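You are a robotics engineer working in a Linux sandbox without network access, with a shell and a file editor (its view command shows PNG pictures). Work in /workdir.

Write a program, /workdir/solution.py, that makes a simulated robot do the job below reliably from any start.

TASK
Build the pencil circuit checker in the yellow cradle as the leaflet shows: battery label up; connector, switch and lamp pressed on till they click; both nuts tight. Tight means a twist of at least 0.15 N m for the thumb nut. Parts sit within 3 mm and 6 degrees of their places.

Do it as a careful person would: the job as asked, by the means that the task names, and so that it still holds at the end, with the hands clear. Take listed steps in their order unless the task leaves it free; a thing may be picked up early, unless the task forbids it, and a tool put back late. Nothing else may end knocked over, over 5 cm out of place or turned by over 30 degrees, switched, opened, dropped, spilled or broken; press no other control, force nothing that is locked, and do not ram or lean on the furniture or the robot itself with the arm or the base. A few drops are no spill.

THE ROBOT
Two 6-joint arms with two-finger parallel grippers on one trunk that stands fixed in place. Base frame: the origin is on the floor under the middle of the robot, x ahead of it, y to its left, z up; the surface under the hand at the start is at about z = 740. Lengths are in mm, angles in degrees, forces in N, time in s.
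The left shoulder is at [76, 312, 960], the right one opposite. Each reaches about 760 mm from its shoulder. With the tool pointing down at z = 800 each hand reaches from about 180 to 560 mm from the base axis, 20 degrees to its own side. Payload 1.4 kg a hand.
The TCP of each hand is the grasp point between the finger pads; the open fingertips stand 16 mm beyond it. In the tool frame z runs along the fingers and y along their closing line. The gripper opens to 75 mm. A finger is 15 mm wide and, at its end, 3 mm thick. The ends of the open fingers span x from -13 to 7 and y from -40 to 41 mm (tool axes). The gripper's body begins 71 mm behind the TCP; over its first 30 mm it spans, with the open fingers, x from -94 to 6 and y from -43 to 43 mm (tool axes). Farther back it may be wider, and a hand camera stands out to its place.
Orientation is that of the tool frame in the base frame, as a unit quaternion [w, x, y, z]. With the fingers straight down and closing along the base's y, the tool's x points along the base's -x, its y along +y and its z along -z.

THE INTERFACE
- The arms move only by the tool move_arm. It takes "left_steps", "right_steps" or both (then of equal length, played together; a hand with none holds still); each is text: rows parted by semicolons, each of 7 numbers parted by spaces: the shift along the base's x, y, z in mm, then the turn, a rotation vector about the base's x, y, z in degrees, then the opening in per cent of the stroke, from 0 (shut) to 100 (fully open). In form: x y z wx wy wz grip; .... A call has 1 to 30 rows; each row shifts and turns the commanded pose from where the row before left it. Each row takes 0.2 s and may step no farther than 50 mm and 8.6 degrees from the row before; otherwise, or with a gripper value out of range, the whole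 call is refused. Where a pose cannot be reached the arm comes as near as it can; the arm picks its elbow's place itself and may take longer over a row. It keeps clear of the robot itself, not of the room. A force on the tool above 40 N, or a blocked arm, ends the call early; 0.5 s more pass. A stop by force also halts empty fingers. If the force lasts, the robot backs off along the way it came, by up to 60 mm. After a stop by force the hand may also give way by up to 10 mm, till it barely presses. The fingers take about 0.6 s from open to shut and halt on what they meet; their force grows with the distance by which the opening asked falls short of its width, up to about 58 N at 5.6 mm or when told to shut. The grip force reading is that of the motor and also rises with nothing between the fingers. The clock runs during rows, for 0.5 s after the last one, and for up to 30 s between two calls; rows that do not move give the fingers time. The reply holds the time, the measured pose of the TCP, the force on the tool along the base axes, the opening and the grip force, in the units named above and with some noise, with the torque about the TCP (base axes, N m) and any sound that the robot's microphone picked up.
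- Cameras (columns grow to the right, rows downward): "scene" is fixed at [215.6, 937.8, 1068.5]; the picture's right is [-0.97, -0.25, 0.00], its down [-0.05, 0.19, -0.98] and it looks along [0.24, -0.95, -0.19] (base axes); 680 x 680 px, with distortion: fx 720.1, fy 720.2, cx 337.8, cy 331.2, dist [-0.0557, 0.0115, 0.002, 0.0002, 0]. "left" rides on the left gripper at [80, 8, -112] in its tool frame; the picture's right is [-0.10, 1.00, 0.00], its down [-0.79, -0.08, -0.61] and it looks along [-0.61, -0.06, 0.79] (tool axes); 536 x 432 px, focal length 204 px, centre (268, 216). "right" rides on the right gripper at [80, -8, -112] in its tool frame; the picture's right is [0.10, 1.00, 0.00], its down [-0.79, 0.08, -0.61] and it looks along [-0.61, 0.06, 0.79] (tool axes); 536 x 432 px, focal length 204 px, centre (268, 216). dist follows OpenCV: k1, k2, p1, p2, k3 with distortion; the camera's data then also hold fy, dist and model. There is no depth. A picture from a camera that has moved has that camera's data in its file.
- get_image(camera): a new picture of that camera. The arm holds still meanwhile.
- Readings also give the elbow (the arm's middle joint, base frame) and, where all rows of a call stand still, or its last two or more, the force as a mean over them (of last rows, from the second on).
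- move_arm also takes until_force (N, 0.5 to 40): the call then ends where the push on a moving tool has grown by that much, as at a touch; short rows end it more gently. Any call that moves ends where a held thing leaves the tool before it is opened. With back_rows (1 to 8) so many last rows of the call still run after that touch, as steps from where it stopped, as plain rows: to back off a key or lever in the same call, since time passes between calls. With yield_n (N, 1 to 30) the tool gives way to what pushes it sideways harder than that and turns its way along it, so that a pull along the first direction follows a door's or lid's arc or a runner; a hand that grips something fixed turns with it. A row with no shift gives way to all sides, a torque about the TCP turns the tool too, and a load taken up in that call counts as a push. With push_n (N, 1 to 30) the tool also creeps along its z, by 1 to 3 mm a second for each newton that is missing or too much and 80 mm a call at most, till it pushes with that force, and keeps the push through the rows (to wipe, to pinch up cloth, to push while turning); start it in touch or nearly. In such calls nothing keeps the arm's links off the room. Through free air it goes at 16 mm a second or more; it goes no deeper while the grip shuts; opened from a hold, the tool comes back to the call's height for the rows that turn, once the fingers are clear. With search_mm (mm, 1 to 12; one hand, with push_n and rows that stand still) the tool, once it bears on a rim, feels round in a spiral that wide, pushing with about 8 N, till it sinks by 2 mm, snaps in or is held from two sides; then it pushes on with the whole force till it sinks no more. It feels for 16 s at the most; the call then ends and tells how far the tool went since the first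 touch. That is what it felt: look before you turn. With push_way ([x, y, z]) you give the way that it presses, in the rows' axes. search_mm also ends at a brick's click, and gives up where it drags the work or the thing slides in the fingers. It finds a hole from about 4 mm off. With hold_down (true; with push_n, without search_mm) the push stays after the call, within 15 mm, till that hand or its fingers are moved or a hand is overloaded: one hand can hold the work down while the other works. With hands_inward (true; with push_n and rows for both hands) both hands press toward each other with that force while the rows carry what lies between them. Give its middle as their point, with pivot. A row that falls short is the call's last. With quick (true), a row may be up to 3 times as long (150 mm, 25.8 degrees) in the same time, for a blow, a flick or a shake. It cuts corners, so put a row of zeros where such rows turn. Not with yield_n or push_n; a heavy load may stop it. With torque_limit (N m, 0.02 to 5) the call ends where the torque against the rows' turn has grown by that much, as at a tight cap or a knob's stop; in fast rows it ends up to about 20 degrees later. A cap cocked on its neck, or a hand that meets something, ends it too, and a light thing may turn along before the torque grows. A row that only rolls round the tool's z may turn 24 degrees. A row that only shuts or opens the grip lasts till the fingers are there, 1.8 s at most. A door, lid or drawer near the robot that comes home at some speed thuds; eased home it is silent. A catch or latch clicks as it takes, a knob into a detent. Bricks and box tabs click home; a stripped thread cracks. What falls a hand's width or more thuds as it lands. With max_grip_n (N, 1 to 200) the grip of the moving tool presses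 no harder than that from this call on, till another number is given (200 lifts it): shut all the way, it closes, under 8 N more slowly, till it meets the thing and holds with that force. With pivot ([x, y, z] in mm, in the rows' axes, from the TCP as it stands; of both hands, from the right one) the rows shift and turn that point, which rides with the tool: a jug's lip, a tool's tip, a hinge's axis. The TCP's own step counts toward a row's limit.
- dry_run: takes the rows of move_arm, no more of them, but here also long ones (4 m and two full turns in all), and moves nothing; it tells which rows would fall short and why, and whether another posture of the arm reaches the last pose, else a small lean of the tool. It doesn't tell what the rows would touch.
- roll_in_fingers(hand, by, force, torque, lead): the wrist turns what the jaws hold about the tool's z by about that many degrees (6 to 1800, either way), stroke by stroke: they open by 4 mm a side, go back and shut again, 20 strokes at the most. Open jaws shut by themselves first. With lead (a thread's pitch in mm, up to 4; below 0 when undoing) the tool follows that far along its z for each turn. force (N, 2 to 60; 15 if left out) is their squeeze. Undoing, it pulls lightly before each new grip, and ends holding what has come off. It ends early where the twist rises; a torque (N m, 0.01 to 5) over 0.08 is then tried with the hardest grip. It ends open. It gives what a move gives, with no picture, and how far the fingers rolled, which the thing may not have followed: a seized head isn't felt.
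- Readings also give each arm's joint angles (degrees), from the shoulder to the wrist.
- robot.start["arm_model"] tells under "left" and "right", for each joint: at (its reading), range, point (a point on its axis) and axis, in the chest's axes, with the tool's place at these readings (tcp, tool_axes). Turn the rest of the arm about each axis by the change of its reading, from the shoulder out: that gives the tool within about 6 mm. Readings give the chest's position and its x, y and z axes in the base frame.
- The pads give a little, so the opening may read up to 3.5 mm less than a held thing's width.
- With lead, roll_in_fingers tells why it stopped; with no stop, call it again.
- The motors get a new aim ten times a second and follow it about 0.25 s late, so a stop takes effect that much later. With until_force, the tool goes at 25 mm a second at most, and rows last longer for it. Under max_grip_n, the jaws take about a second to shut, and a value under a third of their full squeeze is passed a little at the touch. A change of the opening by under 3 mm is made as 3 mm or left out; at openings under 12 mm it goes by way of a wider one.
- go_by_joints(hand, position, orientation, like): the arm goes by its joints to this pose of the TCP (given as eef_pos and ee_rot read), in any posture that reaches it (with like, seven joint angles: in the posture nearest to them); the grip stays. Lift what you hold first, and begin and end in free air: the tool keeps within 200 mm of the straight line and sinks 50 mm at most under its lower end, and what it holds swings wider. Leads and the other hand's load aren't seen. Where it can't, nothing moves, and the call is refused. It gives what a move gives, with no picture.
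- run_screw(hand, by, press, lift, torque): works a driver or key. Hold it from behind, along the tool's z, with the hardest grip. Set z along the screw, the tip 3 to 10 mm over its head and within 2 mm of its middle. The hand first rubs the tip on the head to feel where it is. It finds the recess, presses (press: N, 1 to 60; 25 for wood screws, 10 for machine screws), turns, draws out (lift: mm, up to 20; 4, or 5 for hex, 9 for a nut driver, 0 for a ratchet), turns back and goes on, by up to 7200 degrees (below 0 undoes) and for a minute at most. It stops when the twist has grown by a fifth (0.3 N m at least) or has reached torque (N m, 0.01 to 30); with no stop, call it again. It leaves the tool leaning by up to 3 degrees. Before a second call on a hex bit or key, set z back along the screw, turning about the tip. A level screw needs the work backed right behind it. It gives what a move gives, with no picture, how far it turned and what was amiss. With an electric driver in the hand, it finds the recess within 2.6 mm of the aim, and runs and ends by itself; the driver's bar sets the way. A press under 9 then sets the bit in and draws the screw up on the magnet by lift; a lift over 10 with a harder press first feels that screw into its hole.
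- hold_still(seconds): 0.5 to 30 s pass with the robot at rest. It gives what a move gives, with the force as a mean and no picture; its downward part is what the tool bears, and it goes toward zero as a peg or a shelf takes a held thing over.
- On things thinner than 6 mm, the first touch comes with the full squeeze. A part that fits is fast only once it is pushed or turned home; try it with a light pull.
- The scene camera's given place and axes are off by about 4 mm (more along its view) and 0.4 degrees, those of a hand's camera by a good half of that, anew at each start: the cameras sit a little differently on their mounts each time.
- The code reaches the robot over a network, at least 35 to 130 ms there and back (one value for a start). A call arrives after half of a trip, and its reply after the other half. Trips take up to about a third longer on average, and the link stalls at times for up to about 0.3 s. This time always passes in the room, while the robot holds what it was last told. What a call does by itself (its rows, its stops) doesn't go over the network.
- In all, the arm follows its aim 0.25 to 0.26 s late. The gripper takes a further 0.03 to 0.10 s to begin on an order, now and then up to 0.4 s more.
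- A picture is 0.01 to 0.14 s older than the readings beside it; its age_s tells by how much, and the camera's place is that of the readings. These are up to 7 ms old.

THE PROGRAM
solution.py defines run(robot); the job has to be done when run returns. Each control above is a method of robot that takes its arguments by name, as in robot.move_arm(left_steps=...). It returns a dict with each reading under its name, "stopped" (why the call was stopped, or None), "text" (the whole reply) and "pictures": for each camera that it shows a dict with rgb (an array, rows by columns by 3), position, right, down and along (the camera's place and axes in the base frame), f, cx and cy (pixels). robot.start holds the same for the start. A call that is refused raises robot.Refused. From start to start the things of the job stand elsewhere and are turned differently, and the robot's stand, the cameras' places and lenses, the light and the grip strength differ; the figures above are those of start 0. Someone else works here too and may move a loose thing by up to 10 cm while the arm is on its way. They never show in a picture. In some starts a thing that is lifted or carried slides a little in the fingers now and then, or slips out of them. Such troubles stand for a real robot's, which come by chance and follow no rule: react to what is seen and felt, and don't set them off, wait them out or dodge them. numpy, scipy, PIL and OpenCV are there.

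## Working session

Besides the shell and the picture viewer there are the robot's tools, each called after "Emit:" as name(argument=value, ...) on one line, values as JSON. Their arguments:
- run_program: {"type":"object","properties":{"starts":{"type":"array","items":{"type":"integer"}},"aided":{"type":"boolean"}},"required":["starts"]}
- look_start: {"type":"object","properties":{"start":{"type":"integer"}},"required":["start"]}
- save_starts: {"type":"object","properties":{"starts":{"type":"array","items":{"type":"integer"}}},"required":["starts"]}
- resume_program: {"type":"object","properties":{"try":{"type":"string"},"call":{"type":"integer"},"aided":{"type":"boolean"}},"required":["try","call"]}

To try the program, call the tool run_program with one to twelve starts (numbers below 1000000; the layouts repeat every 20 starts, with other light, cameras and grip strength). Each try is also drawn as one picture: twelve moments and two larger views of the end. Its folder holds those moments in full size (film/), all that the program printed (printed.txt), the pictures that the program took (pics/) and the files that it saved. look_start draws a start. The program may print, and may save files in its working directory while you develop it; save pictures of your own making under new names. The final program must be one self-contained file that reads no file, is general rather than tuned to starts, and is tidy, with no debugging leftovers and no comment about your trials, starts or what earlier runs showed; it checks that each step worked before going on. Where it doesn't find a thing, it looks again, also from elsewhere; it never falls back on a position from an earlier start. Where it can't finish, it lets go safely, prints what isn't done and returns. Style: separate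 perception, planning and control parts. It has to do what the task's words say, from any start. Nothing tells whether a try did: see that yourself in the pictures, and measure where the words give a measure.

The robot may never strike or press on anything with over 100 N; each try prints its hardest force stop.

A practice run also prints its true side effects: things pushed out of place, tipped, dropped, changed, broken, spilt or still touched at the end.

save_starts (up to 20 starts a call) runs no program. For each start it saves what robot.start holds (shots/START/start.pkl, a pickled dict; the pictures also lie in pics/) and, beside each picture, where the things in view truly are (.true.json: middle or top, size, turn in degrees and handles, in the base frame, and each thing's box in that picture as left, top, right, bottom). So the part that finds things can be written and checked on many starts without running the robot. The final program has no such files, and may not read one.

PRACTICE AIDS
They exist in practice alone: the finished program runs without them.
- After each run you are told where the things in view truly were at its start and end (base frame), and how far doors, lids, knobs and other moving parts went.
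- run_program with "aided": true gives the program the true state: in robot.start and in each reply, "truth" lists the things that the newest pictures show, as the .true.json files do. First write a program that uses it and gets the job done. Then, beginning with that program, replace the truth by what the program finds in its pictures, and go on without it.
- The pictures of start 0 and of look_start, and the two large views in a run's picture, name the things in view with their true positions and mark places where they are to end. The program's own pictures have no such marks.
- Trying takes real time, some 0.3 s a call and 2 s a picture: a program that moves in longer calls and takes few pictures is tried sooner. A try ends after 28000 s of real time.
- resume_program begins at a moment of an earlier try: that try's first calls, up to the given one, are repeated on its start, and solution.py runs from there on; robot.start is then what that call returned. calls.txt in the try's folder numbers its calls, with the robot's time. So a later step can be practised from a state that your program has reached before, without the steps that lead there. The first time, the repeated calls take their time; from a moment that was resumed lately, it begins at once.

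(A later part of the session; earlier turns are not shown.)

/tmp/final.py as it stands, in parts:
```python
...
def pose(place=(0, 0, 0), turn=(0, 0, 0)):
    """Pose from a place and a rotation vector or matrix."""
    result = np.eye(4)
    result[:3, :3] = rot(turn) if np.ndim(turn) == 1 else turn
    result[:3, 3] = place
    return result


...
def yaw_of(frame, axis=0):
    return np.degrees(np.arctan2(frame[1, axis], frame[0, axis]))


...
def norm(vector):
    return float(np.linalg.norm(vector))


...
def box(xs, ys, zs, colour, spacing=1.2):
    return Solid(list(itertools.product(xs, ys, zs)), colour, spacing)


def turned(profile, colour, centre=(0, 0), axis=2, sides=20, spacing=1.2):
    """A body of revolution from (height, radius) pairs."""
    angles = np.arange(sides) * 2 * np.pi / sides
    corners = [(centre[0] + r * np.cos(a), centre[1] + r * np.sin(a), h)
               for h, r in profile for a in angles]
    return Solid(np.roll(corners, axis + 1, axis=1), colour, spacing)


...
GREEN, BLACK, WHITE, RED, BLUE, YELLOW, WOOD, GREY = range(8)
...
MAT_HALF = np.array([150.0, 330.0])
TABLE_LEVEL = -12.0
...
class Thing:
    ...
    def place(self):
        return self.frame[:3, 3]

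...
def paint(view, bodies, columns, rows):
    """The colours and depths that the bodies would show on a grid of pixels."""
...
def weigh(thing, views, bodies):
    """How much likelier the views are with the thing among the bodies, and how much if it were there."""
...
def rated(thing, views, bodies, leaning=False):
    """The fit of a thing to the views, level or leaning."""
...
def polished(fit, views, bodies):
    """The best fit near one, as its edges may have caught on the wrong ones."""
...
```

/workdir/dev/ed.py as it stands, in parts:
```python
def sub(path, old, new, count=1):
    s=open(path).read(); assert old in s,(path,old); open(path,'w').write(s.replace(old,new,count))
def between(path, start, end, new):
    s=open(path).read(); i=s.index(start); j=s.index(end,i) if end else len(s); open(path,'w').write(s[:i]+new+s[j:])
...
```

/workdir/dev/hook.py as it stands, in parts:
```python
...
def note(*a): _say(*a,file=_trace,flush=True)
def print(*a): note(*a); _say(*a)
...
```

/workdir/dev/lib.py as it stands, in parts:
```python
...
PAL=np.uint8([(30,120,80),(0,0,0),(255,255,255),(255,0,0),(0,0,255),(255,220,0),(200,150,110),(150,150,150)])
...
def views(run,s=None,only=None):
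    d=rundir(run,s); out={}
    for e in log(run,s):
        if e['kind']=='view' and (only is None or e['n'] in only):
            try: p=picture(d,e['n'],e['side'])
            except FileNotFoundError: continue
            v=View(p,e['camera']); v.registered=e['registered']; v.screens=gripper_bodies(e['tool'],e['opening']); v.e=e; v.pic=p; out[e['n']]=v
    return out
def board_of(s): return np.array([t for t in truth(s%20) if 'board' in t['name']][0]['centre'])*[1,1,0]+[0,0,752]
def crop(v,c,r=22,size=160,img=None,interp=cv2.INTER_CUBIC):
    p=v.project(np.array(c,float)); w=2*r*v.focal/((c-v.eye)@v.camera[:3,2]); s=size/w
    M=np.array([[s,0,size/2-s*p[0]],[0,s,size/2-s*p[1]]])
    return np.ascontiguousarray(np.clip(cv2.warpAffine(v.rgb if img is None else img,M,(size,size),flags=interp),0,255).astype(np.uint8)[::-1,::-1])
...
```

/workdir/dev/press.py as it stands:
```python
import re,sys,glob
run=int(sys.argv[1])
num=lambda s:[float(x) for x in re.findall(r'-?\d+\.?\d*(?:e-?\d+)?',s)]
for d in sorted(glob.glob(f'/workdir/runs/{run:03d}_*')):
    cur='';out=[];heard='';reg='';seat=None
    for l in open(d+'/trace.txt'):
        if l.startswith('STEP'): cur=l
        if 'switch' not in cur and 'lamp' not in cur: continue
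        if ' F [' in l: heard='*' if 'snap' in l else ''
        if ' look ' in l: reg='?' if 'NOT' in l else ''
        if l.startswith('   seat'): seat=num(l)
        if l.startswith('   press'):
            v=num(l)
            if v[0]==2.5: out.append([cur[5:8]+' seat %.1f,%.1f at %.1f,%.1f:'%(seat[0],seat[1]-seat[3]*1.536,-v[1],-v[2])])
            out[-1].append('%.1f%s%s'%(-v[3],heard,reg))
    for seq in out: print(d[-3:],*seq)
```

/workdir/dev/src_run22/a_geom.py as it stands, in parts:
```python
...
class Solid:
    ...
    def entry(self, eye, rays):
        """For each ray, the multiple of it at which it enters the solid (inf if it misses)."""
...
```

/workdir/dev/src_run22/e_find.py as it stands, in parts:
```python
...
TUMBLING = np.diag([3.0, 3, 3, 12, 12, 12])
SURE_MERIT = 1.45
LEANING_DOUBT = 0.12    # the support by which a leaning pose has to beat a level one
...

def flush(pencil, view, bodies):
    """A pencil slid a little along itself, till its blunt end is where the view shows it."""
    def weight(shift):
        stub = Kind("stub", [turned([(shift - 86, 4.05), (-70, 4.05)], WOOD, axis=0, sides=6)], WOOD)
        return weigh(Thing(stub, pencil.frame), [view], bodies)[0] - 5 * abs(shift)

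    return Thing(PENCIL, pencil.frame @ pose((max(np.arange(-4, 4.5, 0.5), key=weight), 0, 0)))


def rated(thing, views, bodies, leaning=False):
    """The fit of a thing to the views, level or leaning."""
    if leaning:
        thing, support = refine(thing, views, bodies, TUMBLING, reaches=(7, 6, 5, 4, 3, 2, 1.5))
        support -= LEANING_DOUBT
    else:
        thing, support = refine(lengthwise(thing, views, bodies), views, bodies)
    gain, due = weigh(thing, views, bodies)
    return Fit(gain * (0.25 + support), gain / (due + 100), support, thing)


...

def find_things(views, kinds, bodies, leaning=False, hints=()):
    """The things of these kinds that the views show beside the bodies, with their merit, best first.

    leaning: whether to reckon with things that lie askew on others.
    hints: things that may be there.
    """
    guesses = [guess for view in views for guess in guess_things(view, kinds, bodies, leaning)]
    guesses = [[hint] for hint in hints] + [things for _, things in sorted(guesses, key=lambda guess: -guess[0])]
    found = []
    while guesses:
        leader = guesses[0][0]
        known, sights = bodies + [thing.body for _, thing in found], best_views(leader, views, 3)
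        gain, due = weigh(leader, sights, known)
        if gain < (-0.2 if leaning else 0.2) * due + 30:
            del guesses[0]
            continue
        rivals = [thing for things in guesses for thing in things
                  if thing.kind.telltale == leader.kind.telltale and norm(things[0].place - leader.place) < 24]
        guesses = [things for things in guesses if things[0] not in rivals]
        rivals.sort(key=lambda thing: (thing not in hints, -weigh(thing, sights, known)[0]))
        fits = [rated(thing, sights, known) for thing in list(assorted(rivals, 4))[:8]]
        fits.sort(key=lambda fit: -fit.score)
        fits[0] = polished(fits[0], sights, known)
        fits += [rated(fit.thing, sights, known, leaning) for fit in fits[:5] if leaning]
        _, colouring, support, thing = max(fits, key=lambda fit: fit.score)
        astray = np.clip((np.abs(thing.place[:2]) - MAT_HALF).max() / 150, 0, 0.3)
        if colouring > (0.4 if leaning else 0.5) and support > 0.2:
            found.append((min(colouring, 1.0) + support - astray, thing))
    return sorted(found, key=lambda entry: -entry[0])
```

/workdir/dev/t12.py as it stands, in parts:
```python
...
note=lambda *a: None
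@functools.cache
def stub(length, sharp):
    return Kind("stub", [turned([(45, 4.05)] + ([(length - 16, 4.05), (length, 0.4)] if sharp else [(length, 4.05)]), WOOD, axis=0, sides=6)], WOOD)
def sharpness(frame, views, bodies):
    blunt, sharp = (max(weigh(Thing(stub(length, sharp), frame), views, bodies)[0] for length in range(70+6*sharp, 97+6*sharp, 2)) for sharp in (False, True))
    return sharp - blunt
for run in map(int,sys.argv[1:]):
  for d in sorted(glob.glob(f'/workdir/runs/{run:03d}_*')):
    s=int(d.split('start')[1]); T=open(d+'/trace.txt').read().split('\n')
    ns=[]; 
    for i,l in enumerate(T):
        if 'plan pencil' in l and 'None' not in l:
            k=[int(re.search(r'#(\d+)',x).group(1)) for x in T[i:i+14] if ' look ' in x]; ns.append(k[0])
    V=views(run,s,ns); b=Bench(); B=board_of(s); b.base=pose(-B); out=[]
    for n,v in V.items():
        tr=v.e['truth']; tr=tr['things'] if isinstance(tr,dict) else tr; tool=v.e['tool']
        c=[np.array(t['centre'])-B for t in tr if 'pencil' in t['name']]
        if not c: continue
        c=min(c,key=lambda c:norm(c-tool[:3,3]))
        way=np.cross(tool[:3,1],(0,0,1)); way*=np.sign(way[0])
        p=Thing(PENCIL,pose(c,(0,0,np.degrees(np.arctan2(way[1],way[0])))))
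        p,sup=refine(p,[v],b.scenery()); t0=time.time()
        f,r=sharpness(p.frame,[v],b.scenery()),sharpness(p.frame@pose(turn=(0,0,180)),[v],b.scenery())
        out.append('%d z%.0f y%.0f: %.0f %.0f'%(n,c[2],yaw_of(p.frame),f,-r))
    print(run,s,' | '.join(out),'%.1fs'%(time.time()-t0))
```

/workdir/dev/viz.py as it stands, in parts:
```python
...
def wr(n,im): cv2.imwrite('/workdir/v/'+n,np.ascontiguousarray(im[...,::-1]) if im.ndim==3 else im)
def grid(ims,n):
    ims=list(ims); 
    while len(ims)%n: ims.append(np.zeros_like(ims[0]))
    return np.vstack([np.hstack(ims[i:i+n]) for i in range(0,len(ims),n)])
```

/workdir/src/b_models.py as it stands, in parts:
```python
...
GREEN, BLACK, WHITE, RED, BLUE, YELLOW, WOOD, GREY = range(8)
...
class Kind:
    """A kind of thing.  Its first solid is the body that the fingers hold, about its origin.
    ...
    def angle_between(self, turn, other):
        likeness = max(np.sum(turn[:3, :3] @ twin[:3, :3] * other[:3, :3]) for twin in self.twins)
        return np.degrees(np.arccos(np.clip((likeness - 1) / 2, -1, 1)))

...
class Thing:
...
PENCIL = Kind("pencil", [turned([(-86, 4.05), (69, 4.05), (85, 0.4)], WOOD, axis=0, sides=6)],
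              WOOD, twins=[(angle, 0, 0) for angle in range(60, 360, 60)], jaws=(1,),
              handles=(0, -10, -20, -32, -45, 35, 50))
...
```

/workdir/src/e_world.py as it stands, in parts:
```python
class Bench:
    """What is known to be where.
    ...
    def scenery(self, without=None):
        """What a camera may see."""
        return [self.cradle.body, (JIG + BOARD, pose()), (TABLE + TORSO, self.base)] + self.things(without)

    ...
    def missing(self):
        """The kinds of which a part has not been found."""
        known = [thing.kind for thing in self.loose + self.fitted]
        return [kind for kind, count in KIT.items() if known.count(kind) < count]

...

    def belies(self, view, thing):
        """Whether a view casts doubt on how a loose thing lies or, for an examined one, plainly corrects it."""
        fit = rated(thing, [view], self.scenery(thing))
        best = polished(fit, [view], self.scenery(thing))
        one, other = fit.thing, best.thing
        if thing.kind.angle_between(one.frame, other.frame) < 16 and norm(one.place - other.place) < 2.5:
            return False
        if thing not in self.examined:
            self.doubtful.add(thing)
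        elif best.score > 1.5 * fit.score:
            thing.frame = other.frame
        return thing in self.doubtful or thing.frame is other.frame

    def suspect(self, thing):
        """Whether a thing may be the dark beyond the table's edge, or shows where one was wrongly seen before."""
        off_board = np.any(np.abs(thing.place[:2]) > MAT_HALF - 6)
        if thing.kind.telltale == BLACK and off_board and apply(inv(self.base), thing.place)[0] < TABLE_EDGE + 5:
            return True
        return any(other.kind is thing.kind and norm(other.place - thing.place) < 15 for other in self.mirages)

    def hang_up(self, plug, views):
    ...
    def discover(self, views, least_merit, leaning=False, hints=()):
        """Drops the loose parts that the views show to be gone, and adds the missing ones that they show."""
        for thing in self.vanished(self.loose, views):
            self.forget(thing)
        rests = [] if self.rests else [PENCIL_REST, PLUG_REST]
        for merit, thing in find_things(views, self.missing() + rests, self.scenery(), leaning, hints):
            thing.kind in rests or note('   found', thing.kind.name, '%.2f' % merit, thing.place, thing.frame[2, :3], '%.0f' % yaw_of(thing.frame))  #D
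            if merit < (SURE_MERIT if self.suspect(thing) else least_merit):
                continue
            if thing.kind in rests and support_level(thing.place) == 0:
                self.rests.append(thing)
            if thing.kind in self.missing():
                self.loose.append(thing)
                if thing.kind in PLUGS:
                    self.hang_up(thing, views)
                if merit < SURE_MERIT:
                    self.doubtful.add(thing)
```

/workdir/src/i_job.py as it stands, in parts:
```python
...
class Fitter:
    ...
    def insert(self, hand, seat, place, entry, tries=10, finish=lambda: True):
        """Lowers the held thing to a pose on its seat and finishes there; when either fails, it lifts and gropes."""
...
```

```bash
cd /workdir && export OMP_NUM_THREADS=1 && grep -h "found pencil" runs/021_start190/trace.txt; grep -n "BOARD" src/*.py; cat dev/t11.py; cat > /tmp/e.py <<'E'
import sys; sys.path.insert(0,'dev')
from ed import *
between(F,"def flush(","def rated(",'''@functools.cache
def pencil_end(length, sharp):
    """The outer piece of a pencil that ends so far from its middle."""
    profile = [(length - 16, 4.05), (length, 0.4)] if sharp else [(length, 4.05)]
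    return Kind("pencil's end", [turned([(45, 4.05)] + profile, WOOD, axis=0, sides=6)], WOOD)


def sharpness(frame, views, bodies):
    """How much better a point than a blunt end fits the front of a pencil in that pose."""
    def weight(lengths, sharp):
        return max(weigh(Thing(pencil_end(length, sharp), frame), views, bodies)[0] for length in lengths)

    return weight(range(76, 103, 2), True) - weight(range(70, 97, 2), False)


def flush(pencil, view, bodies):
    """A pencil slid a little along itself, till its blunt end is where the view shows it."""
    def weight(shift):
        end = Thing(pencil_end(86 - shift, False), pencil.frame @ END_FOR_END)
        return weigh(end, [view], bodies)[0] - 5 * abs(shift)

    return Thing(PENCIL, pencil.frame @ pose((max(np.arange(-4, 4.5, 0.5), key=weight), 0, 0)))


''')
sub(F,"def find_things(",'''def righted(fit, views, bodies):
    """The fit as it is, or turned end for end if it is of a pencil that shows its point at the back."""
    front, back = fit.thing.frame, fit.thing.frame @ END_FOR_END
    fit.thing.kind is PENCIL and note('   sharpness', round(sharpness(front, views, bodies) - sharpness(back, views, bodies)), round(yaw_of(front)))  #D
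    if fit.thing.kind is PENCIL and sharpness(back, views, bodies) > sharpness(front, views, bodies) + 40:
        return rated(Thing(PENCIL, back), views, bodies)
    return fit


def find_things(''')
sub(F,"_, colouring, support, thing = max(fits, key=lambda fit: fit.score)","_, colouring, support, thing = righted(max(fits, key=lambda fit: fit.score), sights, known)")
sub(F,"SURE_MERIT = 1.45","END_FOR_END = pose(turn=(0, 0, 180))\nSURE_MERIT = 1.45")
between(W,"    def belies(","    def suspect(",'''    def belies(self, view, thing):
        """Whether a view casts doubt on how a loose thing lies, or plainly corrects it."""
        bodies = self.scenery(thing)
        fit = rated(thing, [view], bodies)
        best = righted(polished(fit, [view], bodies), [view], bodies)
        one, other = fit.thing, best.thing
        if thing.kind.angle_between(one.frame, other.frame) < 16 and norm(one.place - other.place) < 2.5:
            return False
        if thing.kind is PENCIL or (thing in self.examined and best.score > 1.5 * fit.score):
            thing.frame = other.frame
        elif thing not in self.examined:
            self.doubtful.add(thing)
        return thing in self.doubtful or thing.frame is other.frame

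''')
E
python3 /tmp/e.py; cat > /tmp/a.py <<'E'
import sys; sys.path.insert(0,'dev')
from lib import *
V=views(25,244,[218,402,409]); ims=[]
b=Bench(); b.base=pose(-board_of(244))
for n,v in V.items():
    c=(-150,240,-4)
    ims+=[crop(v,c,25,300),crop(v,c,25,300,PAL[v.colours],cv2.INTER_NEAREST),crop(v,c,25,300,PAL[paint(v,b.scenery()+[([box((-150.1,150),(-330,330),(-12,-0.1),WOOD)],pose())],np.arange(536),np.arange(432))[0]],cv2.INTER_NEAREST)]
wr('a.png',grid(ims,3))
E
python3 /tmp/a.py; sed -n 157,198p src/b_models.py
```

```text
   found pencil 1.69 [ -1.98 175.08  17.51] [0. 0. 1.] -0
   found pencil 1.68 [ -1.97 124.97  17.51] [0. 0. 1.] -0
   found pencil 0.93 [ 33.03 450.21  17.51] [0. 0. 1.] 76
   found pencil 0.90 [-24.07 407.51  -8.49] [0. 0. 1.] -162
   found pencil 1.46 [-29.76 125.2   17.51] [0. 0. 1.] -179
   found pencil 1.01 [-29.22 362.94  17.51] [0. 0. 1.] 25
   found pencil 1.87 [-13.3  262.69   3.51] [0. 0. 1.] 105
src/b_models.py:46:BOARD = [box(MAT_HALF[0] * np.array([-1, 1]), MAT_HALF[1] * np.array([-1, 1]), (TABLE_LEVEL, 0), GREEN)]
src/e_find.py:56:        return weigh(Thing(CRADLE, pose(shift)), [view], [(BOARD, pose(shift))])
src/e_world.py:22:        return [self.cradle.body, (JIG + BOARD, pose()), (TABLE + TORSO, self.base)] + self.things(without)
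src/f_arm.py:60:    BOARD_SLIDE = np.array([10, 10, 0, 0, 0, 1.5])
src/f_arm.py:124:            self.variance[self.BASE, self.BASE] += np.diag(self.BOARD_SLIDE ** 2)
src/g_plan.py:166:        beside_board = [(BOARD, pose())] if support_level(thing.place) < 0 else []
# survey finder test on the first views of full runs: t10.py run starts...
exec(open('/workdir/dev/lib.py').read())
cv2.setNumThreads(1); note=lambda *a:None
run=int(sys.argv[1])
for s in map(int,sys.argv[2:]):
    n1=int(open(rundir(run,s)+'/trace.txt').read().split('STEP battery')[1].split('#')[1].split()[0])
    vs=list(views(run,s,only=range(n1)).values()); b=board_of(s); B=Bench(); B.base=pose(-b)
    t0=time.time(); f=find_things(vs,list(KIT)+[PLUG_REST,PENCIL_REST],B.scenery()); t1=time.time()
    tr=true_things(list({(t['name'],tuple(t['centre'])):t for v in vs for t in v.e['truth']}.values()),b); good=[]; odd=[]
    for m,t in f:
        e=[(norm(fr[:3,3]-t.place),t.kind.angle_between(fr,t.frame)*(k not in (NUT,PENCIL)),i) for i,(k,fr) in enumerate(tr) if k is t.kind]
        if e and min(e)[0]<2.5 and min(e)[1]<5 and t.frame[2,2]>.9: good.append('%s%.2f'%(t.kind.name[:2],m)); tr.pop(min(e)[2])
        elif t.kind in (PLUG_REST,PENCIL_REST): odd.append("R")
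        elif m>.9: odd.append('?%s %.2f %s %s'%(t.kind.name,m,t.place.round(),t.frame[2,:3]))
    print(s,'%.0fs'%(t1-t0),' '.join(good[-3:]),*odd,'missed',[(k.name,fr[:3,3].tolist()) for k,fr in tr])
                   (-30.0, 7.7, -41.5, 13.3), (-58.0, 8.4, -75.0, 23.6), (-72.0, 8.4, -94.0, 28.0)]
FINGER_RELIEF = (0.3, 0.3, 0.45, 1.25, 1.25, 1.25)
PALM = [box((-96, 12), (-66, 66), (-105, -66), BLACK), box((-82, -6), (-38, 38), (-270, -105), BLACK)]
CAMERA_BODY = [Solid(apply(pose((80, 0, -112), (0, -37.7, 0)), list(itertools.product((-22, 22), (-30, 30), (-26, 2)))),
                     BLACK)]

# The table and the robot's platform, trunk and shoulders, in the robot's base frame.
TABLE_EDGE = 208.0
TABLE = [box((TABLE_EDGE, 1000), (-750, 750), (700, TABLE_IN_BASE), WHITE, spacing=50)]
TORSO = [box((-300, 176), (-425, 425), (700, 828), GREY, spacing=50),
         turned([(828, 125), (1400, 125)], GREY, sides=10, spacing=50)]
TORSO += [turned([(828, 70), (1010, 70)], GREY, (60, y), sides=10, spacing=50) for y in (-300, 300)]


def finger_solids(side):
    rings = [[(x, side * y, z) for x, y in ((front, gap), (front, thick), (back, gap), (back, min(thick, 5.0)))]
             for (z, front, back, thick), gap in zip(FINGER_SECTIONS, FINGER_RELIEF)]
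    return [Solid(lower + upper, BLACK) for lower, upper in zip(rings, rings[1:])]


FINGERS = {side: finger_solids(side) for side in (1, -1)}


def gripper_bodies(tool, opening):
    return [(FINGERS[side], tool @ pose((0, side * opening / 2, 0))) for side in FINGERS] + [(PALM, tool)]


def corners_of(bodies):
    return np.vstack([apply(frame, solid.corners) for solids, frame in bodies for solid in solids])


GRIPPER_CORNERS = corners_of(gripper_bodies(pose(), 30) + [(CAMERA_BODY, pose())])


def support_level(place):
    """The height of the table, the mat or the cradle's floor at a place."""
    floor = CRADLE.solids[0].corners
    if np.all((floor.min(0) < place)[:2] & (place < floor.max(0))[:2]):
        return floor[:, 2].max()
    return 0.0 if np.all(np.abs(place[:2]) < MAT_HALF) else TABLE_LEVEL
```

View /workdir/v/a.png

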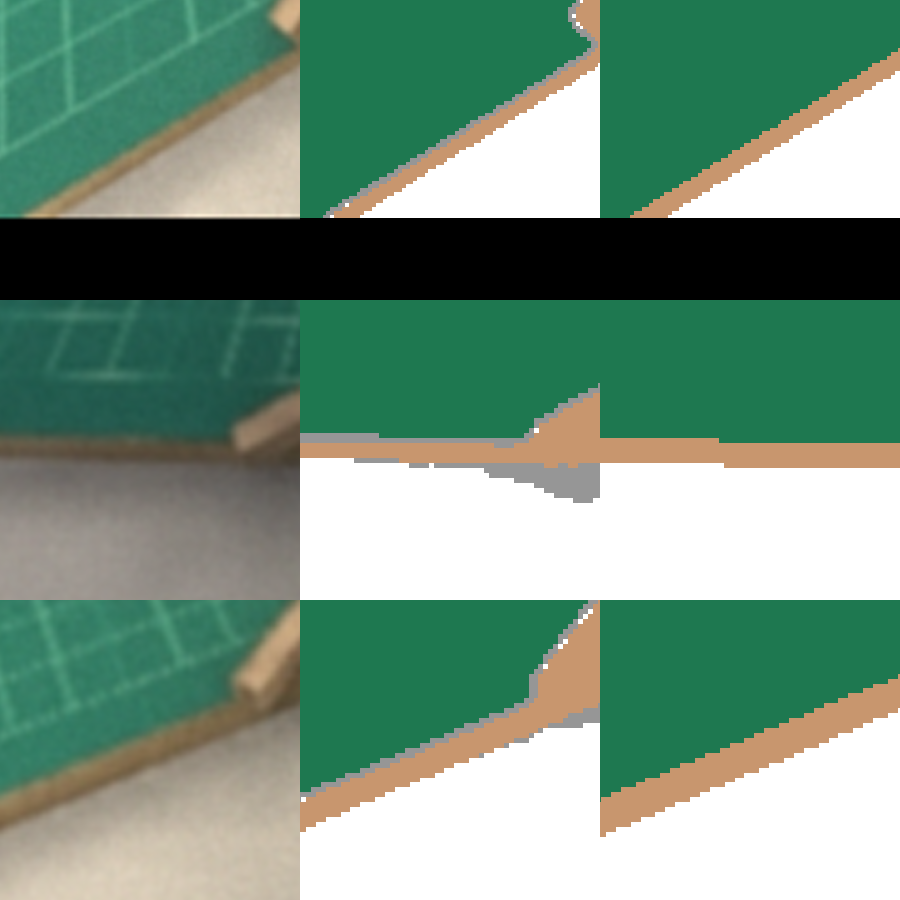

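```bash
cd /workdir && export OMP_NUM_THREADS=1 && grep -n "^def box" -A4 src/a_geom.py; cat > /tmp/e.py <<'E'
import sys; sys.path.insert(0,'dev')
from ed import *
sub(M,"BOARD = [box(MAT_HALF[0] * np.array([-1, 1]), MAT_HALF[1] * np.array([-1, 1]), (TABLE_LEVEL, 0), GREEN)]",
"""BOARD = [box(*np.outer(MAT_HALF, (-1, 1)), (-0.3, 0), GREEN),
         box(*np.outer(MAT_HALF, (-1, 1)), (TABLE_LEVEL, -0.3), WOOD)]""")
sub(W,"""        for merit, thing in find_things(views, self.missing() + rests, self.scenery(), leaning, hints):
""","""        found = find_things(views, self.missing() + rests, self.scenery(), leaning, hints)
        for merit, thing in sorted(found, key=lambda entry: self.suspect(entry[1])):
""")
sub(W,"""        return any(other.kind is thing.kind and norm(other.place - thing.place) < 15 for other in self.mirages)
""","""        near = max(15, thing.kind.radius / 2)
        return any(other.kind is thing.kind and norm(other.place - thing.place) < near for other in self.mirages)
""")
E
python3 /tmp/e.py; cat > /tmp/b.py <<'E'
import sys; sys.path.insert(0,'dev')
exec(open('/workdir/dev/lib.py').read())
note=print
V=views(25,244,[218,221,223,225,229,398,400,402,407,409,411])
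b=Bench(); b.base=pose(-board_of(244))
for ns in ([218],[221],[398,400,402],[407,409,411],[398],[400],[402],[407],[409]):
    print(ns,[(round(m,2),t.place.round(1),round(yaw_of(t.frame))) for m,t in find_things([V[n] for n in ns],[PENCIL],b.scenery())])
p=Thing(PENCIL,pose((-107,146,3.5),(0,0,120))); print(b.belies(V[221],p),p.place,yaw_of(p.frame),b.belies(V[221],p))
E
python3 /tmp/b.py; sed -i 's/note=lambda \*a:None/note=lambda *a:print(*a[1:],end="; ")/' dev/t11.py; (python3 dev/t11.py 25 232 240 241 243 244 249 > /tmp/o1 & python3 dev/t11.py 25 250 251 255 256 257 259 > /tmp/o2; wait; cat /tmp/o1 /tmp/o2)
```

```text
131:def box(xs, ys, zs, colour, spacing=1.2):
132-    return Solid(list(itertools.product(xs, ys, zs)), colour, spacing)
133-
134-
135-def turned(profile, colour, centre=(0, 0), axis=2, sides=20, spacing=1.2):
   sharpness 112 -60
   sharpness 22 -78
[218] [(np.float64(1.54), array([-104.6,  141.7,    3.5]), -60)]
   sharpness 224 -60
   sharpness 37 86
[221] [(np.float64(1.43), array([-103.9,  140.8,    3.5]), -60)]
   sharpness -4 11
   sharpness 134 -60
   sharpness 57 1
   sharpness 87 3
   sharpness 6 -57
   sharpness 40 104
[398, 400, 402] [(np.float64(1.64), array([-108.2,  148. ,    3.5]), -60), (np.float64(1.51), array([ 32.4, -23.6,  17.5]), 1), (np.float64(1.12), array([  96.2, -308. ,    3.5]), -57)]
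   sharpness 154 8
   sharpness 242 5
   sharpness 26 -60
   sharpness 41 -2
   sharpness 1 110
[407, 409, 411] [(np.float64(1.49), array([-108.5,  148.5,    3.5]), -60), (np.float64(1.3), array([ 39.8, -25.1,  17.5]), -2)]
   sharpness 37 -60
   sharpness 2 -175
   sharpness 11 103
[398] [(np.float64(1.62), array([-107.8,  147.4,    3.5]), -60), (np.float64(1.13), array([-60.7, 347.9,  17.5]), -175)]
   sharpness 49 -60
   sharpness 51 0
[400] [(np.float64(1.63), array([-108.1,  148. ,    3.5]), -60), (np.float64(1.54), array([ 34.2, -23.6,  17.5]), 0)]
   sharpness 87 -169
   sharpness 29 -60
   sharpness 6 -57
[402] [(np.float64(1.67), array([-108.3,  148. ,    3.5]), -60), (np.float64(1.12), array([  96.2, -308. ,    3.5]), -57)]
   sharpness 351 5
   sharpness -2 -60
   sharpness 91 -90
   sharpness 41 -2
[407] [(np.float64(1.58), array([-108. ,  147.8,    3.5]), -60), (np.float64(1.3), array([ 39.8, -25.1,  17.5]), -2)]
   sharpness -82 8
   sharpness 5 -60
   sharpness 0 90
   sharpness 1 110
[409] [(np.float64(1.61), array([-108.8,  149. ,    3.5]), -60)]
   sharpness -212 120
   sharpness 234 -60
True [-103.89  140.67    3.5 ] -59.84476663723053 False
366 0; 307 71; 8 -161; 305 0; 232 27s sw1.38 la1.33 co1.32 R R R R R R ?pencil 0.91 [-19. 406.  -8.] [0. 0. 1.] R missed []
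317 0; 297 0; 347 69; -21 20; 240 27s ba1.57 sw1.50 co1.36 R R R R R R ?battery 1.09 [-223. -103.    1.] [0. 1. 0.] R ?pencil 0.91 [ -8. 413.  -8.] [0. 0. 1.] missed []
251 0; 413 68; 304 0; -54 -159; 241 27s th1.47 sw1.43 co1.32 R R R R R R missed []
340 66; 317 0; 261 0; -119 -158; 243 32s pe1.46 ba1.43 co1.28 R R R R R ?switch 1.37 [ 170. -258.   -2.] [-1.  0.  0.] R ?battery 1.10 [-228. -154.   -3.] [ 0.  0. -1.] ?battery 1.07 [-223.   34.    1.] [0. 1. 0.] missed []
262 71; 200 0; -247 -180; 181 19; 244 31s cl1.30 sw1.24 co1.18 ?pencil 1.57 [  1. 125.  18.] [0. 0. 1.] R R R R R R missed [('pencil', [-2.0, 125.0, 17.507402885326975])]
242 0; 366 66; 277 0; 148 23; 249 25s ba1.60 sw1.56 co1.39 R R R R R ?clamp bar 1.51 [-168.   39.   -5.] [0. 1. 0.] R missed []
273 0; 136 78; 335 0; 54 -161; -138 85; 250 31s ba1.50 sw1.45 co1.27 R R R R R R ?lamp 0.99 [ 52. 252.  10.] [-1.  0.  0.] ?pencil 0.94 [ 29. 436.  18.] [0. 0. 1.] missed []
391 67; 255 0; 315 0; 157 24; 251 27s ba1.60 sw1.49 co1.45 R R R R R R R missed []
291 0; 366 67; 312 0; -213 -159; 255 30s la1.48 ba1.39 co1.23 R R R R R R ?switch 1.20 [   4. -357.   -4.] [0. 1. 0.] missed []
243 71; 311 0; 308 0; 256 27s ba1.54 sw1.48 co1.32 R R R R R R missed []
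416 70; 275 0; 281 0; -168 -161; 94 65; 257 32s la1.40 ba1.39 co1.21 R R R R R R R missed []
404 69; 295 0; 317 0; 228 -163; 259 27s ba1.50 sw1.44 co1.27 R R R R R R ?lamp 0.92 [151. 439.   2.] [0. 0. 1.] R missed []
```

```bash
cd /workdir && grep -n "STEP\|CAUGHT\|FITTED\|plan \|^[a-z]" runs/025_start240/trace.txt | sed 's/array//g; s/  */ /g; s/\[ /[/g; s/ \]/]/g; s/, / /g' | cut -c1-170 | head -70
```

```text
4:bearings right True [0. 10. 0.] [80.72 -6.9 -115.89] [39.45 56.71 48.01 70.55 91.35 16.53]
20:bearings left True [0. 0. 0.] [78.99 6.93 -111.83] [30.74 56.31 49.11 69.32 91.06 14.23]
47:STEP battery
48: plan battery True 22.7 ('left' 'open 39/26' ([-3.68 0.  13.72]) 'pick z,x' ([0.26 0.  -0.97]) ([-0.97 -0.  -0.26]) 'put' ([-2.6 0.  13.7]) ([0. 0. 1.]) ([0.26 0.  -0.
107: CAUGHT at 6.9 spot [0. 0.] landed [0.9 -1.25] lead [-0.45 0.63]
146: CAUGHT at 6.6 spot [0. 0.] landed [-0.58 0.83] lead [-0.16 0.21]
184: FITTED battery [2.46 0.87 0. 0. 0. -0.16] False
186:battery: it has not stayed in its place
187:STEP battery
204:STEP battery
205: plan battery True 38.0 ('left' 'open 39/26' ([-9.56 0.  12.46]) 'pick z,x' ([0.61 -0.01 -0.79]) ([-0.79 0.01 -0.61]) 'put' ([-2.35 -0.02 13.7]) ([0. 0. 1.]) ([0.61 0
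266: FITTED battery [-0.93 0.35 0. 0. 0. 0.06] False
268:STEP connector
278:STEP connector
279: plan connector True 26.4 ('left' 'open 39/26' ([-2.43 0.  13.12]) 'pick z,x' ([0.38 -0.  -0.92]) ([-0.92 0.  -0.38]) 'put' ([28.84 -0.16 14.1]) ([0. 0. 1.]) ([0.38 0
283:connector: the connector is not where it was
287:STEP connector
299: plan connector True 25.9 ('left' 'open 39/26' ([-2.43 0.  13.12]) 'pick z,x' ([0.38 0.06 -0.92]) ([-0.91 -0.15 -0.38]) 'put' ([28.84 -0.16 14.1]) ([0. 0. 1.]) ([0.38
370: FITTED connector [-1.25 -0.34 0. 0. 0. 0.91] False
372:STEP connector
407:STEP right pencil
408: plan pencil True 27.3 ('left' 'open 21/8' ([-24.86 0.  11.73]) 'pick z,x' ([0.38 -0.  -0.92]) ([-0.92 0.  -0.38]) 'put' ([29.76 -23.54 19.]) ([0. 0. 1.]) ([0.38 -0. 
463: FITTED right pencil [0.52 0.68 0. 0. 0. 0.17] False
465:STEP left pencil
466: plan pencil True 24.1 ('left' 'open 21/8' ([-4.86 0.  11.73]) 'pick z,x' ([0.38 0.  -0.92]) ([-0.92 -0.  -0.38]) 'put' ([29.66 22.4  19.]) ([0. 0. 1.]) ([0.38 -0.  -
514: FITTED left pencil [0.59 -0.3 0. 0. 0. 0.01] False
516:STEP far clamp bar
517: plan clamp bar True 47.2 ('right' 'open 75/62' ([0.  12.52 12.52]) 'pick z,x' ([0.61 0.36 -0.71]) ([-0.61 -0.36 -0.71]) 'put' ([49.67 0.22 27.]) ([0. 0. 1.]) ([0.71 
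573: FITTED far clamp bar [-0.38 0.92 0. 0. 0. 0.22] False
575:STEP near clamp bar
576: plan clamp bar True 28.2 ('left' 'open 27/14' ([31.01 0.  14.5]) 'pick z,x' ([0.36 0.13 -0.92]) ([-0.87 -0.32 -0.38]) 'put' ([-44.35 0.09 27.]) ([0. 0. 1.]) ([-0.  -
644: FITTED near clamp bar [0.11 0.07 0. 0. 0. 0.26] False
646:STEP near thumb nut
647: plan thumb nut True 10.7 ('left' 'open 35/22' ([-0.  0.  12.7]) 'pick z,x' ([0. 0. -1.]) ([-0.71 -0.71 -0.]) 'put' ([-44.45 0.24 47.3]) ([0. 0. 1.]) ([0. 0. -1.]) ([
702: FITTED near thumb nut [-0.17 -0.37 0. 0. 0. 0.] False
704:STEP near thumb nut
906:STEP far thumb nut
907: plan thumb nut True 23.6 ('left' 'open 35/22' ([0.  6.35 11.]) 'pick z,x' ([0.33 -0.38 -0.87]) ([-0.57 0.65 -0.5]) 'put' ([49.63 0.31 47.3]) ([0. 0. 1.]) ([0.43 -0.2
969: FITTED far thumb nut [0.75 -0.29 0. 0. 0. 0.] False
971:STEP far thumb nut
1176:STEP switch
1177: plan switch True 20.8 ('right' 'open 29/16' ([-5.43 0.  13.12]) 'pick z,x' ([0.2  -0.32 -0.92]) ([-0.49 0.78 -0.38]) 'put' ([-87.69 15.71 20.3]) ([0. 0. 1.]) ([0.  
1239: CAUGHT at None spot [0. 0.] landed [0.09 0.74] lead [-0.05 -0.37]
1288: CAUGHT at None spot [0. -0.2] landed [-0.56 0.45] lead [0.24 -0.7]
1317: CAUGHT at None spot [0.2 -0.4] landed [-0.62 -0.33] lead [0.64 -0.73]
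1366: CAUGHT at None spot [0.4 -0.2] landed [-0.47 0.24] lead [1.08 -0.95]
1410: CAUGHT at None spot [0.6 -0.39] landed [1.69 -0.93] lead [0.53 -0.69]
1454: CAUGHT at None spot [0.4 -0.4] landed [-0.49 -0.37] lead [0.98 -0.7]
1488: CAUGHT at None spot [0.6 -0.19] landed [-0.35 -0.13] lead [1.45 -0.74]
1499: CAUGHT at 0.0 spot [0.8 0.01] landed [2.43 -0.8] lead [0.64 -0.34]
1538: CAUGHT at None spot [0.8 0.01] landed [2.14 0.21] lead [-0.03 -0.45]
1587: CAUGHT at None spot [0.6 -0.2] landed [-0.29 -0.13] lead [0.41 -0.48]
1588:switch: it keeps catching on the way down
1619:STEP switch
1630: plan switch True 23.3 ('right' 'open 33/20' ([0.  5.43 13.12]) 'pick z,x' ([0.38 -0.02 -0.92]) ([-0.92 0.04 -0.38]) 'put' ([-87.51 15.41 20.3]) ([0. 0. 1.]) ([0.38 
1685: FITTED switch [-0.76 0.09 0. 0. 0. 0.] True
1686:STEP lamp
1687: plan lamp True 20.6 ('right' 'open 29/16' ([-3.68 0.  13.72]) 'pick z,x' ([0.23 -0.12 -0.97]) ([-0.86 0.45 -0.26]) 'put' ([-87.68 -14.15 20.3]) ([0. 0. 1.]) ([0.  0
1742: CAUGHT at None spot [0. 0.] landed [0.65 -0.13] lead [-0.32 0.07]
1776: CAUGHT at None spot [-0.2 -0.] landed [-0.2 0.39] lead [-0.32 -0.13]
1815: FITTED lamp [-0.09 -1.74 0. 0. 0. 0.] True
```

```bash
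cd /workdir && f() { sed 's/array//g; s/  */ /g; s/\[ /[/g; s/ \]/]/g; s/, / /g; s/\([-[ ]\)0\./\1./g'; }; sed -n 1177p runs/025_start240/trace.txt | f; sed -n 1178,1320p runs/025_start240/trace.txt | grep "gripped\|lowered\|press\|CAUGHT\|line up" | f | cut -c1-110; sed -n 1630p runs/025_start240/trace.txt | f; sed -n 1631,1686p runs/025_start240/trace.txt | grep "gripped\|lowered\|press\|CAUGHT\|line up" | f | cut -c1-110;  sed -n 1178,1686p runs/025_start240/trace.txt | grep "seat" | f | tr '\n' ' '; python3 dev/press.py 25 | cut -c1-200 | head -40
```

```text
 plan switch True 20.8 ('right' 'open 29/16' ([-5.43 .  13.12]) 'pick z,x' ([.2  -.32 -.92]) ([-.49 .78 -.38]) 'put' ([-87.69 15.71 20.3]) ([. . 1.]) ([.  .38 -.92]) ([-.01 -.92 -.38]))
 gripped [.64 .13 .36 -1.64 .2 -3.95] before [.64 -.45 .35 .06 .19 -.3]
 line up [.5 -2.44 1.74 .42 -.19 -.4]
 line up [-.33 1.15 1.01 .26 .04 .06]
 line up [.47 -.63 -1.65 .22 -. -.02]
 line up [.28 .49 -.03 .26 -.13 .12]
 lowered -1.0 [.77 -.59 -2.75 -.01 -.21 .24] 2.8
 press 2.5 [.86 -.73 -7.79 -.22 -.09 .23]
 press 5.0 [.8 -.71 -7.76 -.29 -.09 .23]
 press 7.5 [.76 -.68 -7.76 -.26 -.08 -.14]
 press 10.0 [.71 -.58 -7.66 -.37 -.09 -.16]
 press 12.5 [.61 -.55 -7.55 -.16 -.32 -.15]
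 CAUGHT at None spot [. .] landed [.09 .74] lead [-.05 -.37]
 line up [.09 -1.22 -.67 -.02 .11 -.1]
 line up [1.35 .25 .31 .31 -.2 .06]
 line up [.95 .64 .34 .1 -.12 .]
 line up [-1.37 -1.02 -1.37 -.12 .24 .13]
 line up [-.44 -1.07 -.32 .05 -.06 .04]
 lowered -1.0 [.61 -.8 -1.9 -.28 -.2 .1] 2.0
 press 2.5 [.6 -.62 -7.82 -.27 -.26 .1]
 press 5.0 [.56 -.62 -7.78 -.21 -.36 .11]
 press 7.5 [.55 -.59 -7.74 -.19 -.39 .07]
 press 10.0 [.63 -.44 -7.62 -.44 -.08 .07]
 press 12.5 [.66 -.3 -7.48 -.48 .1 .08]
 CAUGHT at None spot [. -.2] landed [-.56 .45] lead [.24 -.7]
 line up [.19 .02 .07 .29 -.19 -.01]
 lowered -1.0 [.84 .17 -2.11 -.19 -.08 .02] 2.2
 press 2.5 [.57 .17 -7.07 -.56 .19 .]
 press 5.0 [.41 .09 -7.05 -.21 -.23 .07]
 press 7.5 [.41 .14 -6.97 -.33 -.22 .08]
 press 10.0 [.36 .19 -6.83 -.15 -.35 .09]
 press 12.5 [.44 .29 -6.62 -.07 -.43 .08]
 CAUGHT at None spot [.2 -.4] landed [-.62 -.33] lead [.64 -.73]
 plan switch True 23.3 ('right' 'open 33/20' ([.  5.43 13.12]) 'pick z,x' ([.38 -.02 -.92]) ([-.92 .04 -.38]) 'put' ([-87.51 15.41 20.3]) ([. . 1.]) ([.38 -.  -.92]) ([-.92 .01 -.38]))
 gripped [-.57 -.12 -.67 -.03 -.08 -.08] before [-.71 .12 -.61 .03 -.08 .34]
 line up [1.32 1.91 -.19 .23 .11 -.06]
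 line up [-1.31 1.84 -.17 .13 -.12 .07]
 line up [-.12 .05 .22 .14 -.09 .01]
 lowered -1.0 [.68 .18 -1.52 .08 -.3 .01] 1.6
 press 2.5 [.79 .01 -4.94 -.37 .17 -.01]
 press 5.0 [.78 -.08 -4.7 -.15 .13 -.03]
 press 7.5 [.75 -.1 -.85 -.05 .04 -.03]
 press 10.0 [.71 -.15 -.73 .1 -.06 -.03]
 seat [.4 -.19 .] -.54  seat [.44 -.25 .] -.55  seat [.45 -.3 .] -.54  seat [.47 -.3 .] -.55  seat [.46 -.32 .] -.53  seat [.48 -.31 .] -.53  seat [.49 -.34 .] -.52  seat [.48 -.35 .] -.53  seat [.48 -.35 .] -.52  seat [.47 -.34 .] -.50  seat [.43 -.34 .] -.51  seat [.43 -.35 .] -.51  seat [.44 -.35 .] -.50  seat [.44 -.35 .] -.51  seat [.44 -.34 .] -.51  seat [.45 -.35 .] -.53  seat [.47 -.34 .] -.51  seat [.48 -.33 .] -.53  seat [.48 -.33 .] -.52  seat [.46 -.34 .] -.52  seat [.47 -.35 .] -.52  seat [.47 -.36 .] -.53  seat [.47 -.34 .] -.52  seat [.47 -.35 .] -.52  seat [.44 -.34 .] -.51  seat [.43 -.34 .] -.51  seat [.46 -.33 .] -.50  seat [.52 -.21 .] -.36  seat [.54 -.16 .] -.32  seat [.54 -.14 .] -.30  seat [.12 -.18 .] -.31  seat [.42 -.26 .] -.40  seat [.47 -.28 .] -.42  seat [.51 -.29 .] -.45  seat [.29 -.32 .] -.49  seat [-44.97 -249.39 .] 89.53  seat [-44.86 -249.44 .] 90.16  seat [.4 -.3 .] -.69  seat [.48 -.32 .] -.75  seat [.5 -.32 .] -.77  seat [.53 -.29 .] -.75 232 swi seat 0.6,0.6 at -0.4,0.2: 6.1 5.8 4.0 0.4* 0.4
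232 lam seat 0.2,0.6 at 0.0,0.1: 4.0 0.6* 0.5
240 swi seat 0.5,0.5 at -0.9,0.7: 7.8 7.8 7.8 7.7 7.5
240 swi seat 0.5,0.4 at -0.6,0.6: 7.8 7.8 7.7 7.6 7.5
240 swi seat 0.4,0.4 at -0.6,-0.2: 7.1 7.0 7.0 6.8 6.6
240 swi seat 0.5,0.5 at -0.4,0.3: 7.6 7.5 7.5 7.4 7.3
240 swi seat 0.5,0.5 at 1.7,-1.1: 8.1 8.1 8.0 8.0 8.0
240 swi seat 0.5,0.4 at -0.6,-0.3: 6.9 6.8 6.6 6.5 6.5
240 swi seat 0.4,0.4 at -0.4,0.0: 7.4 7.4 7.2 6.6 6.6
240 swi seat 0.5,0.3 at 2.1,-0.1: 8.1 8.1 8.1 8.0 8.0
240 swi seat 0.3,0.4 at -0.1,-0.1: 7.1 7.0 6.7 6.7 6.6
240 swi seat 0.5,0.9 at -0.8,-0.0: 4.9 4.7 0.8* 0.7
240 lam seat 0.5,0.4 at 0.6,-0.2: 9.0 9.0 9.0 8.9 8.9
240 lam seat 0.5,0.3 at -0.4,0.5: 8.9 8.9 8.9 8.9 8.9
240 lam seat 0.1,0.2 at -0.2,-0.8: 8.3 8.1 1.7* 1.7
241 swi seat 0.3,0.6 at -0.2,-0.4: 4.3 3.7 0.7* 0.6
241 lam seat 0.1,0.4 at -0.2,-0.6: 4.1 3.9 3.8 0.7* 0.7
243 swi seat 0.5,0.6 at 0.1,0.0: 4.9 3.4 2.7 -0.4* -0.5
243 lam seat 0.5,0.2 at -0.1,-0.9: 6.2 6.1 1.1* 0.8
249 swi seat 0.5,0.6 at 0.2,-0.5: 4.9 4.2 3.8 0.6* 0.6
249 lam seat 0.5,0.0 at 0.1,-0.2: 4.6 4.2 0.9* 0.8
250 swi seat 0.4,0.5 at -0.2,-0.2: 6.2 4.3 4.1 0.9* 0.8
250 lam seat 0.2,0.5 at 0.1,-0.2: 5.8 4.6 0.7* 0.6
251 swi seat 0.4,0.6 at -0.6,-0.3: 6.2 5.8 5.7 5.7 5.5 5.4 0.0* -0.0
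251 lam seat 0.6,0.1 at -0.3,-0.9: 4.4 4.3 1.1* 1.0
255 swi seat -0.0,0.6 at -0.2,-0.5: 6.1 5.7 5.7 5.7 5.6 5.5 5.4 5.2
255 swi seat 0.5,0.5 at -0.4,0.6: 5.8 5.2 5.2 3.6 3.3 -0.2* -0.2
255 lam seat 0.5,0.3 at 0.2,-0.6: 5.2 2.4 1.2* 1.0
256 swi seat 0.4,0.5 at 0.1,-0.1: 4.1 1.4* 0.1
256 lam seat 0.1,0.4 at 0.2,0.0: 1.3* 0.7
257 swi seat -0.1,0.5 at 0.1,-0.4: 4.7 4.0 1.5* 0.5
257 lam seat -0.1,0.7 at 0.2,-0.0: 5.5 5.5 3.8 0.3* 0.2
259 swi seat 0.5,0.6 at 0.1,-0.3: 4.0 3.7 1.3* 0.5
259 lam seat 0.6,0.8 at -0.4,-0.3: 1.7* 0.7
```

```bash
cd /workdir && cat > /tmp/g.py <<'E'
import glob,re,numpy as np,collections
np.set_printoptions(suppress=True,precision=2,linewidth=200)
R=collections.defaultdict(list)
for d in sorted(glob.glob('runs/02[0125]_*')):
    cur=None
    for l in open(d+'/trace.txt'):
        m=re.match(r'  plan (\D+) (True|False) [\d.]+ \(\'(\w+)\', \'open \d+/(\d+)',l)
        if m: cur=dict(k=m[1],fin=m[2],w=m[4],d=d[5:],c=0)
        if cur and 'gripped' in l:
            a=[np.array(x.split(),float) for x in re.findall(r'\[([^]]*)\]',l)]; cur['g']=a[0]; cur['b']=a[1]; R[cur['k'],cur['w']].append(cur)
        if cur and 'CAUGHT' in l: cur['c']+=1
for k,v in sorted(R.items()):
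    G=np.array([c['g'] for c in v]); print(k,len(v),'mean',G.mean(0),'sd',G.std(0),'caught %.1f'%np.mean([c['c'] for c in v]))
    if k[0] in('switch','lamp','connector','battery'):
        for c in v:
            if abs(c['g'][5])>1.5 or c['c']>2: print('    ',c['d'],c['g'],c['b'],c['c'])
E
python3 /tmp/g.py
```

```text
('battery', '26') 50 mean [ 0.1  -0.11 -0.7   0.06  0.05  0.25] sd [0.87 0.09 0.8  0.07 0.13 0.26] caught 0.5
     020_start166 [ 0.55 -0.12 -1.85  0.07  0.14  0.54] [ 0.59 -0.36 -1.86  0.13  0.14 -0.16] 3
     021_start186 [-0.28 -0.11 -1.99  0.06 -0.13  0.44] [-0.12 -0.88 -2.01 -0.14 -0.13 -0.05] 3
('clamp bar', '14') 46 mean [-0.31 -0.06 -0.69 -0.02  0.05 -0.11] sd [0.69 0.23 0.64 0.12 0.18 0.51] caught 0.1
('clamp bar', '62') 74 mean [-0.14  0.03 -0.72  0.01  0.03  0.02] sd [0.71 0.18 0.57 0.19 0.14 0.31] caught 0.2
('connector', '10') 3 mean [ 0.59 -0.36 -1.14  0.   -0.04  0.28] sd [0.5  0.76 0.64 0.   0.03 0.25] caught 0.0
('connector', '14') 1 mean [ 0.38 -0.21 -1.75  0.    0.07  0.35] sd [0. 0. 0. 0. 0. 0.] caught 0.0
('connector', '26') 54 mean [-0.05  0.06 -0.73 -0.05  0.08 -0.2 ] sd [0.71 0.13 0.52 0.23 0.13 0.7 ] caught 0.3
     022_start203 [-0.83  0.03 -1.66 -0.05  0.17 -0.17] [-0.36  0.18 -1.79 -0.19  0.17 -0.25] 4
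     022_start205 [ 0.03  0.11 -0.64 -0.    0.02 -0.68] [-0.14 -0.9  -0.64  0.03  0.02 -0.69] 4
     022_start216 [-0.1   0.13 -0.57 -0.63  0.   -1.52] [ 0.25  0.56 -0.72 -0.19  0.   -0.39] 0
('lamp', '16') 35 mean [-0.03  0.04 -0.66  0.12  0.06  0.3 ] sd [0.62 0.13 0.76 0.27 0.13 1.35] caught 0.4
     020_start160 [ 0.5  -0.02  0.92  0.73  0.08  2.7 ] [ 0.66  0.07  0.87 -0.01  0.08  0.27] 2
     020_start164 [ 0.13  0.01  0.18 -0.   -0.2   1.83] [ 0.48  0.45  0.18  0.1  -0.19 -0.91] 0
     021_start171 [-1.23  0.27  1.82  0.01 -0.2  -3.44] [-1.19 -1.74  1.82  0.34 -0.22  0.86] 3
     021_start172 [ 1.12  0.06 -0.83  0.97  0.1   2.32] [ 1.06  0.28 -0.81 -0.3   0.1  -0.46] 1
     021_start180 [ 0.42 -0.2  -1.4   1.    0.27  3.68] [ 0.62 -1.04 -1.46  0.22  0.28 -0.29] 5
     022_start213 [ 0.62  0.17 -0.25 -0.    0.16 -2.88] [ 1.1   0.35 -0.25  0.1   0.16 -0.06] 1
     022_start216 [-0.6   0.17 -0.79  0.46  0.28  1.69] [-0.34 -0.21 -0.87 -0.12  0.28 -0.95] 0
('lamp', '20') 10 mean [-0.08  0.06 -0.7  -0.02  0.08 -0.15] sd [0.55 0.15 0.61 0.12 0.1  0.82] caught 0.0
     025_start257 [ 0.01  0.12 -1.6   0.   -0.15 -1.77] [ 0.11 -0.4  -1.6   0.05 -0.16  0.87] 0
('pencil', '8') 95 mean [-0.06 -0.08 -0.74  0.01  0.07  0.03] sd [0.87 0.2  0.64 0.04 0.15 0.12] caught 0.1
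('switch', '16') 45 mean [ 0.1  -0.04 -0.6   0.02  0.04 -0.32] sd [0.65 0.17 0.58 0.38 0.12 1.36] caught 0.9
     020_start167 [ 0.14  0.    0.46 -0.    0.06 -2.83] [ 0.38  0.25  0.46  0.14  0.05 -0.06] 0
     021_start163 [-0.4  -0.27 -1.01  1.39  0.13  1.81] [-0.14 -1.14 -1.21 -0.02  0.13 -0.15] 0
     021_start164 [ 0.5   0.28  0.27 -0.    0.06 -3.63] [ 0.34 -0.27  0.27  0.08  0.05 -0.21] 4
     021_start188 [-0.28 -0.02 -0.64  0.   -0.17 -1.59] [-0.31 -0.23 -0.64 -0.07 -0.17  0.87] 13
     021_start190 [ 0.01 -0.37 -0.46  0.98  0.32  3.64] [ 0.3  -1.14 -0.54 -0.04  0.3   0.8 ] 10
     025_start240 [ 0.64  0.13  0.36 -1.64  0.2  -3.95] [ 0.64 -0.45  0.35  0.06  0.19 -0.3 ] 10
     025_start243 [ 1.78 -0.07 -0.94  0.72  0.1  -1.74] [ 1.75 -1.14 -0.96 -0.11  0.09  0.73] 0
     025_start251 [-0.61 -0.   -1.61 -0.    0.01 -1.97] [-0.78 -1.22 -1.61 -0.04  0.01  0.23] 0
     025_start255 [-0.17  0.17 -0.71 -0.    0.01 -2.52] [ 0.16 -0.58 -0.71  0.04  0.01  0.46] 1
('switch', '20') 15 mean [ 0.01  0.   -0.48  0.25  0.03 -0.33] sd [0.8  0.19 0.77 0.46 0.19 0.81] caught 0.3
     025_start255 [-0.75 -0.06  0.23  1.26  0.06 -2.18] [-0.56 -1.09  0.34  1.83  0.05 -2.69] 3
('thumb nut', '22') 94 mean [-0.21  0.03 -0.71 -0.01  0.01  0.14] sd [0.89 0.14 0.57 0.21 0.15 0.86] caught 0.0
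```

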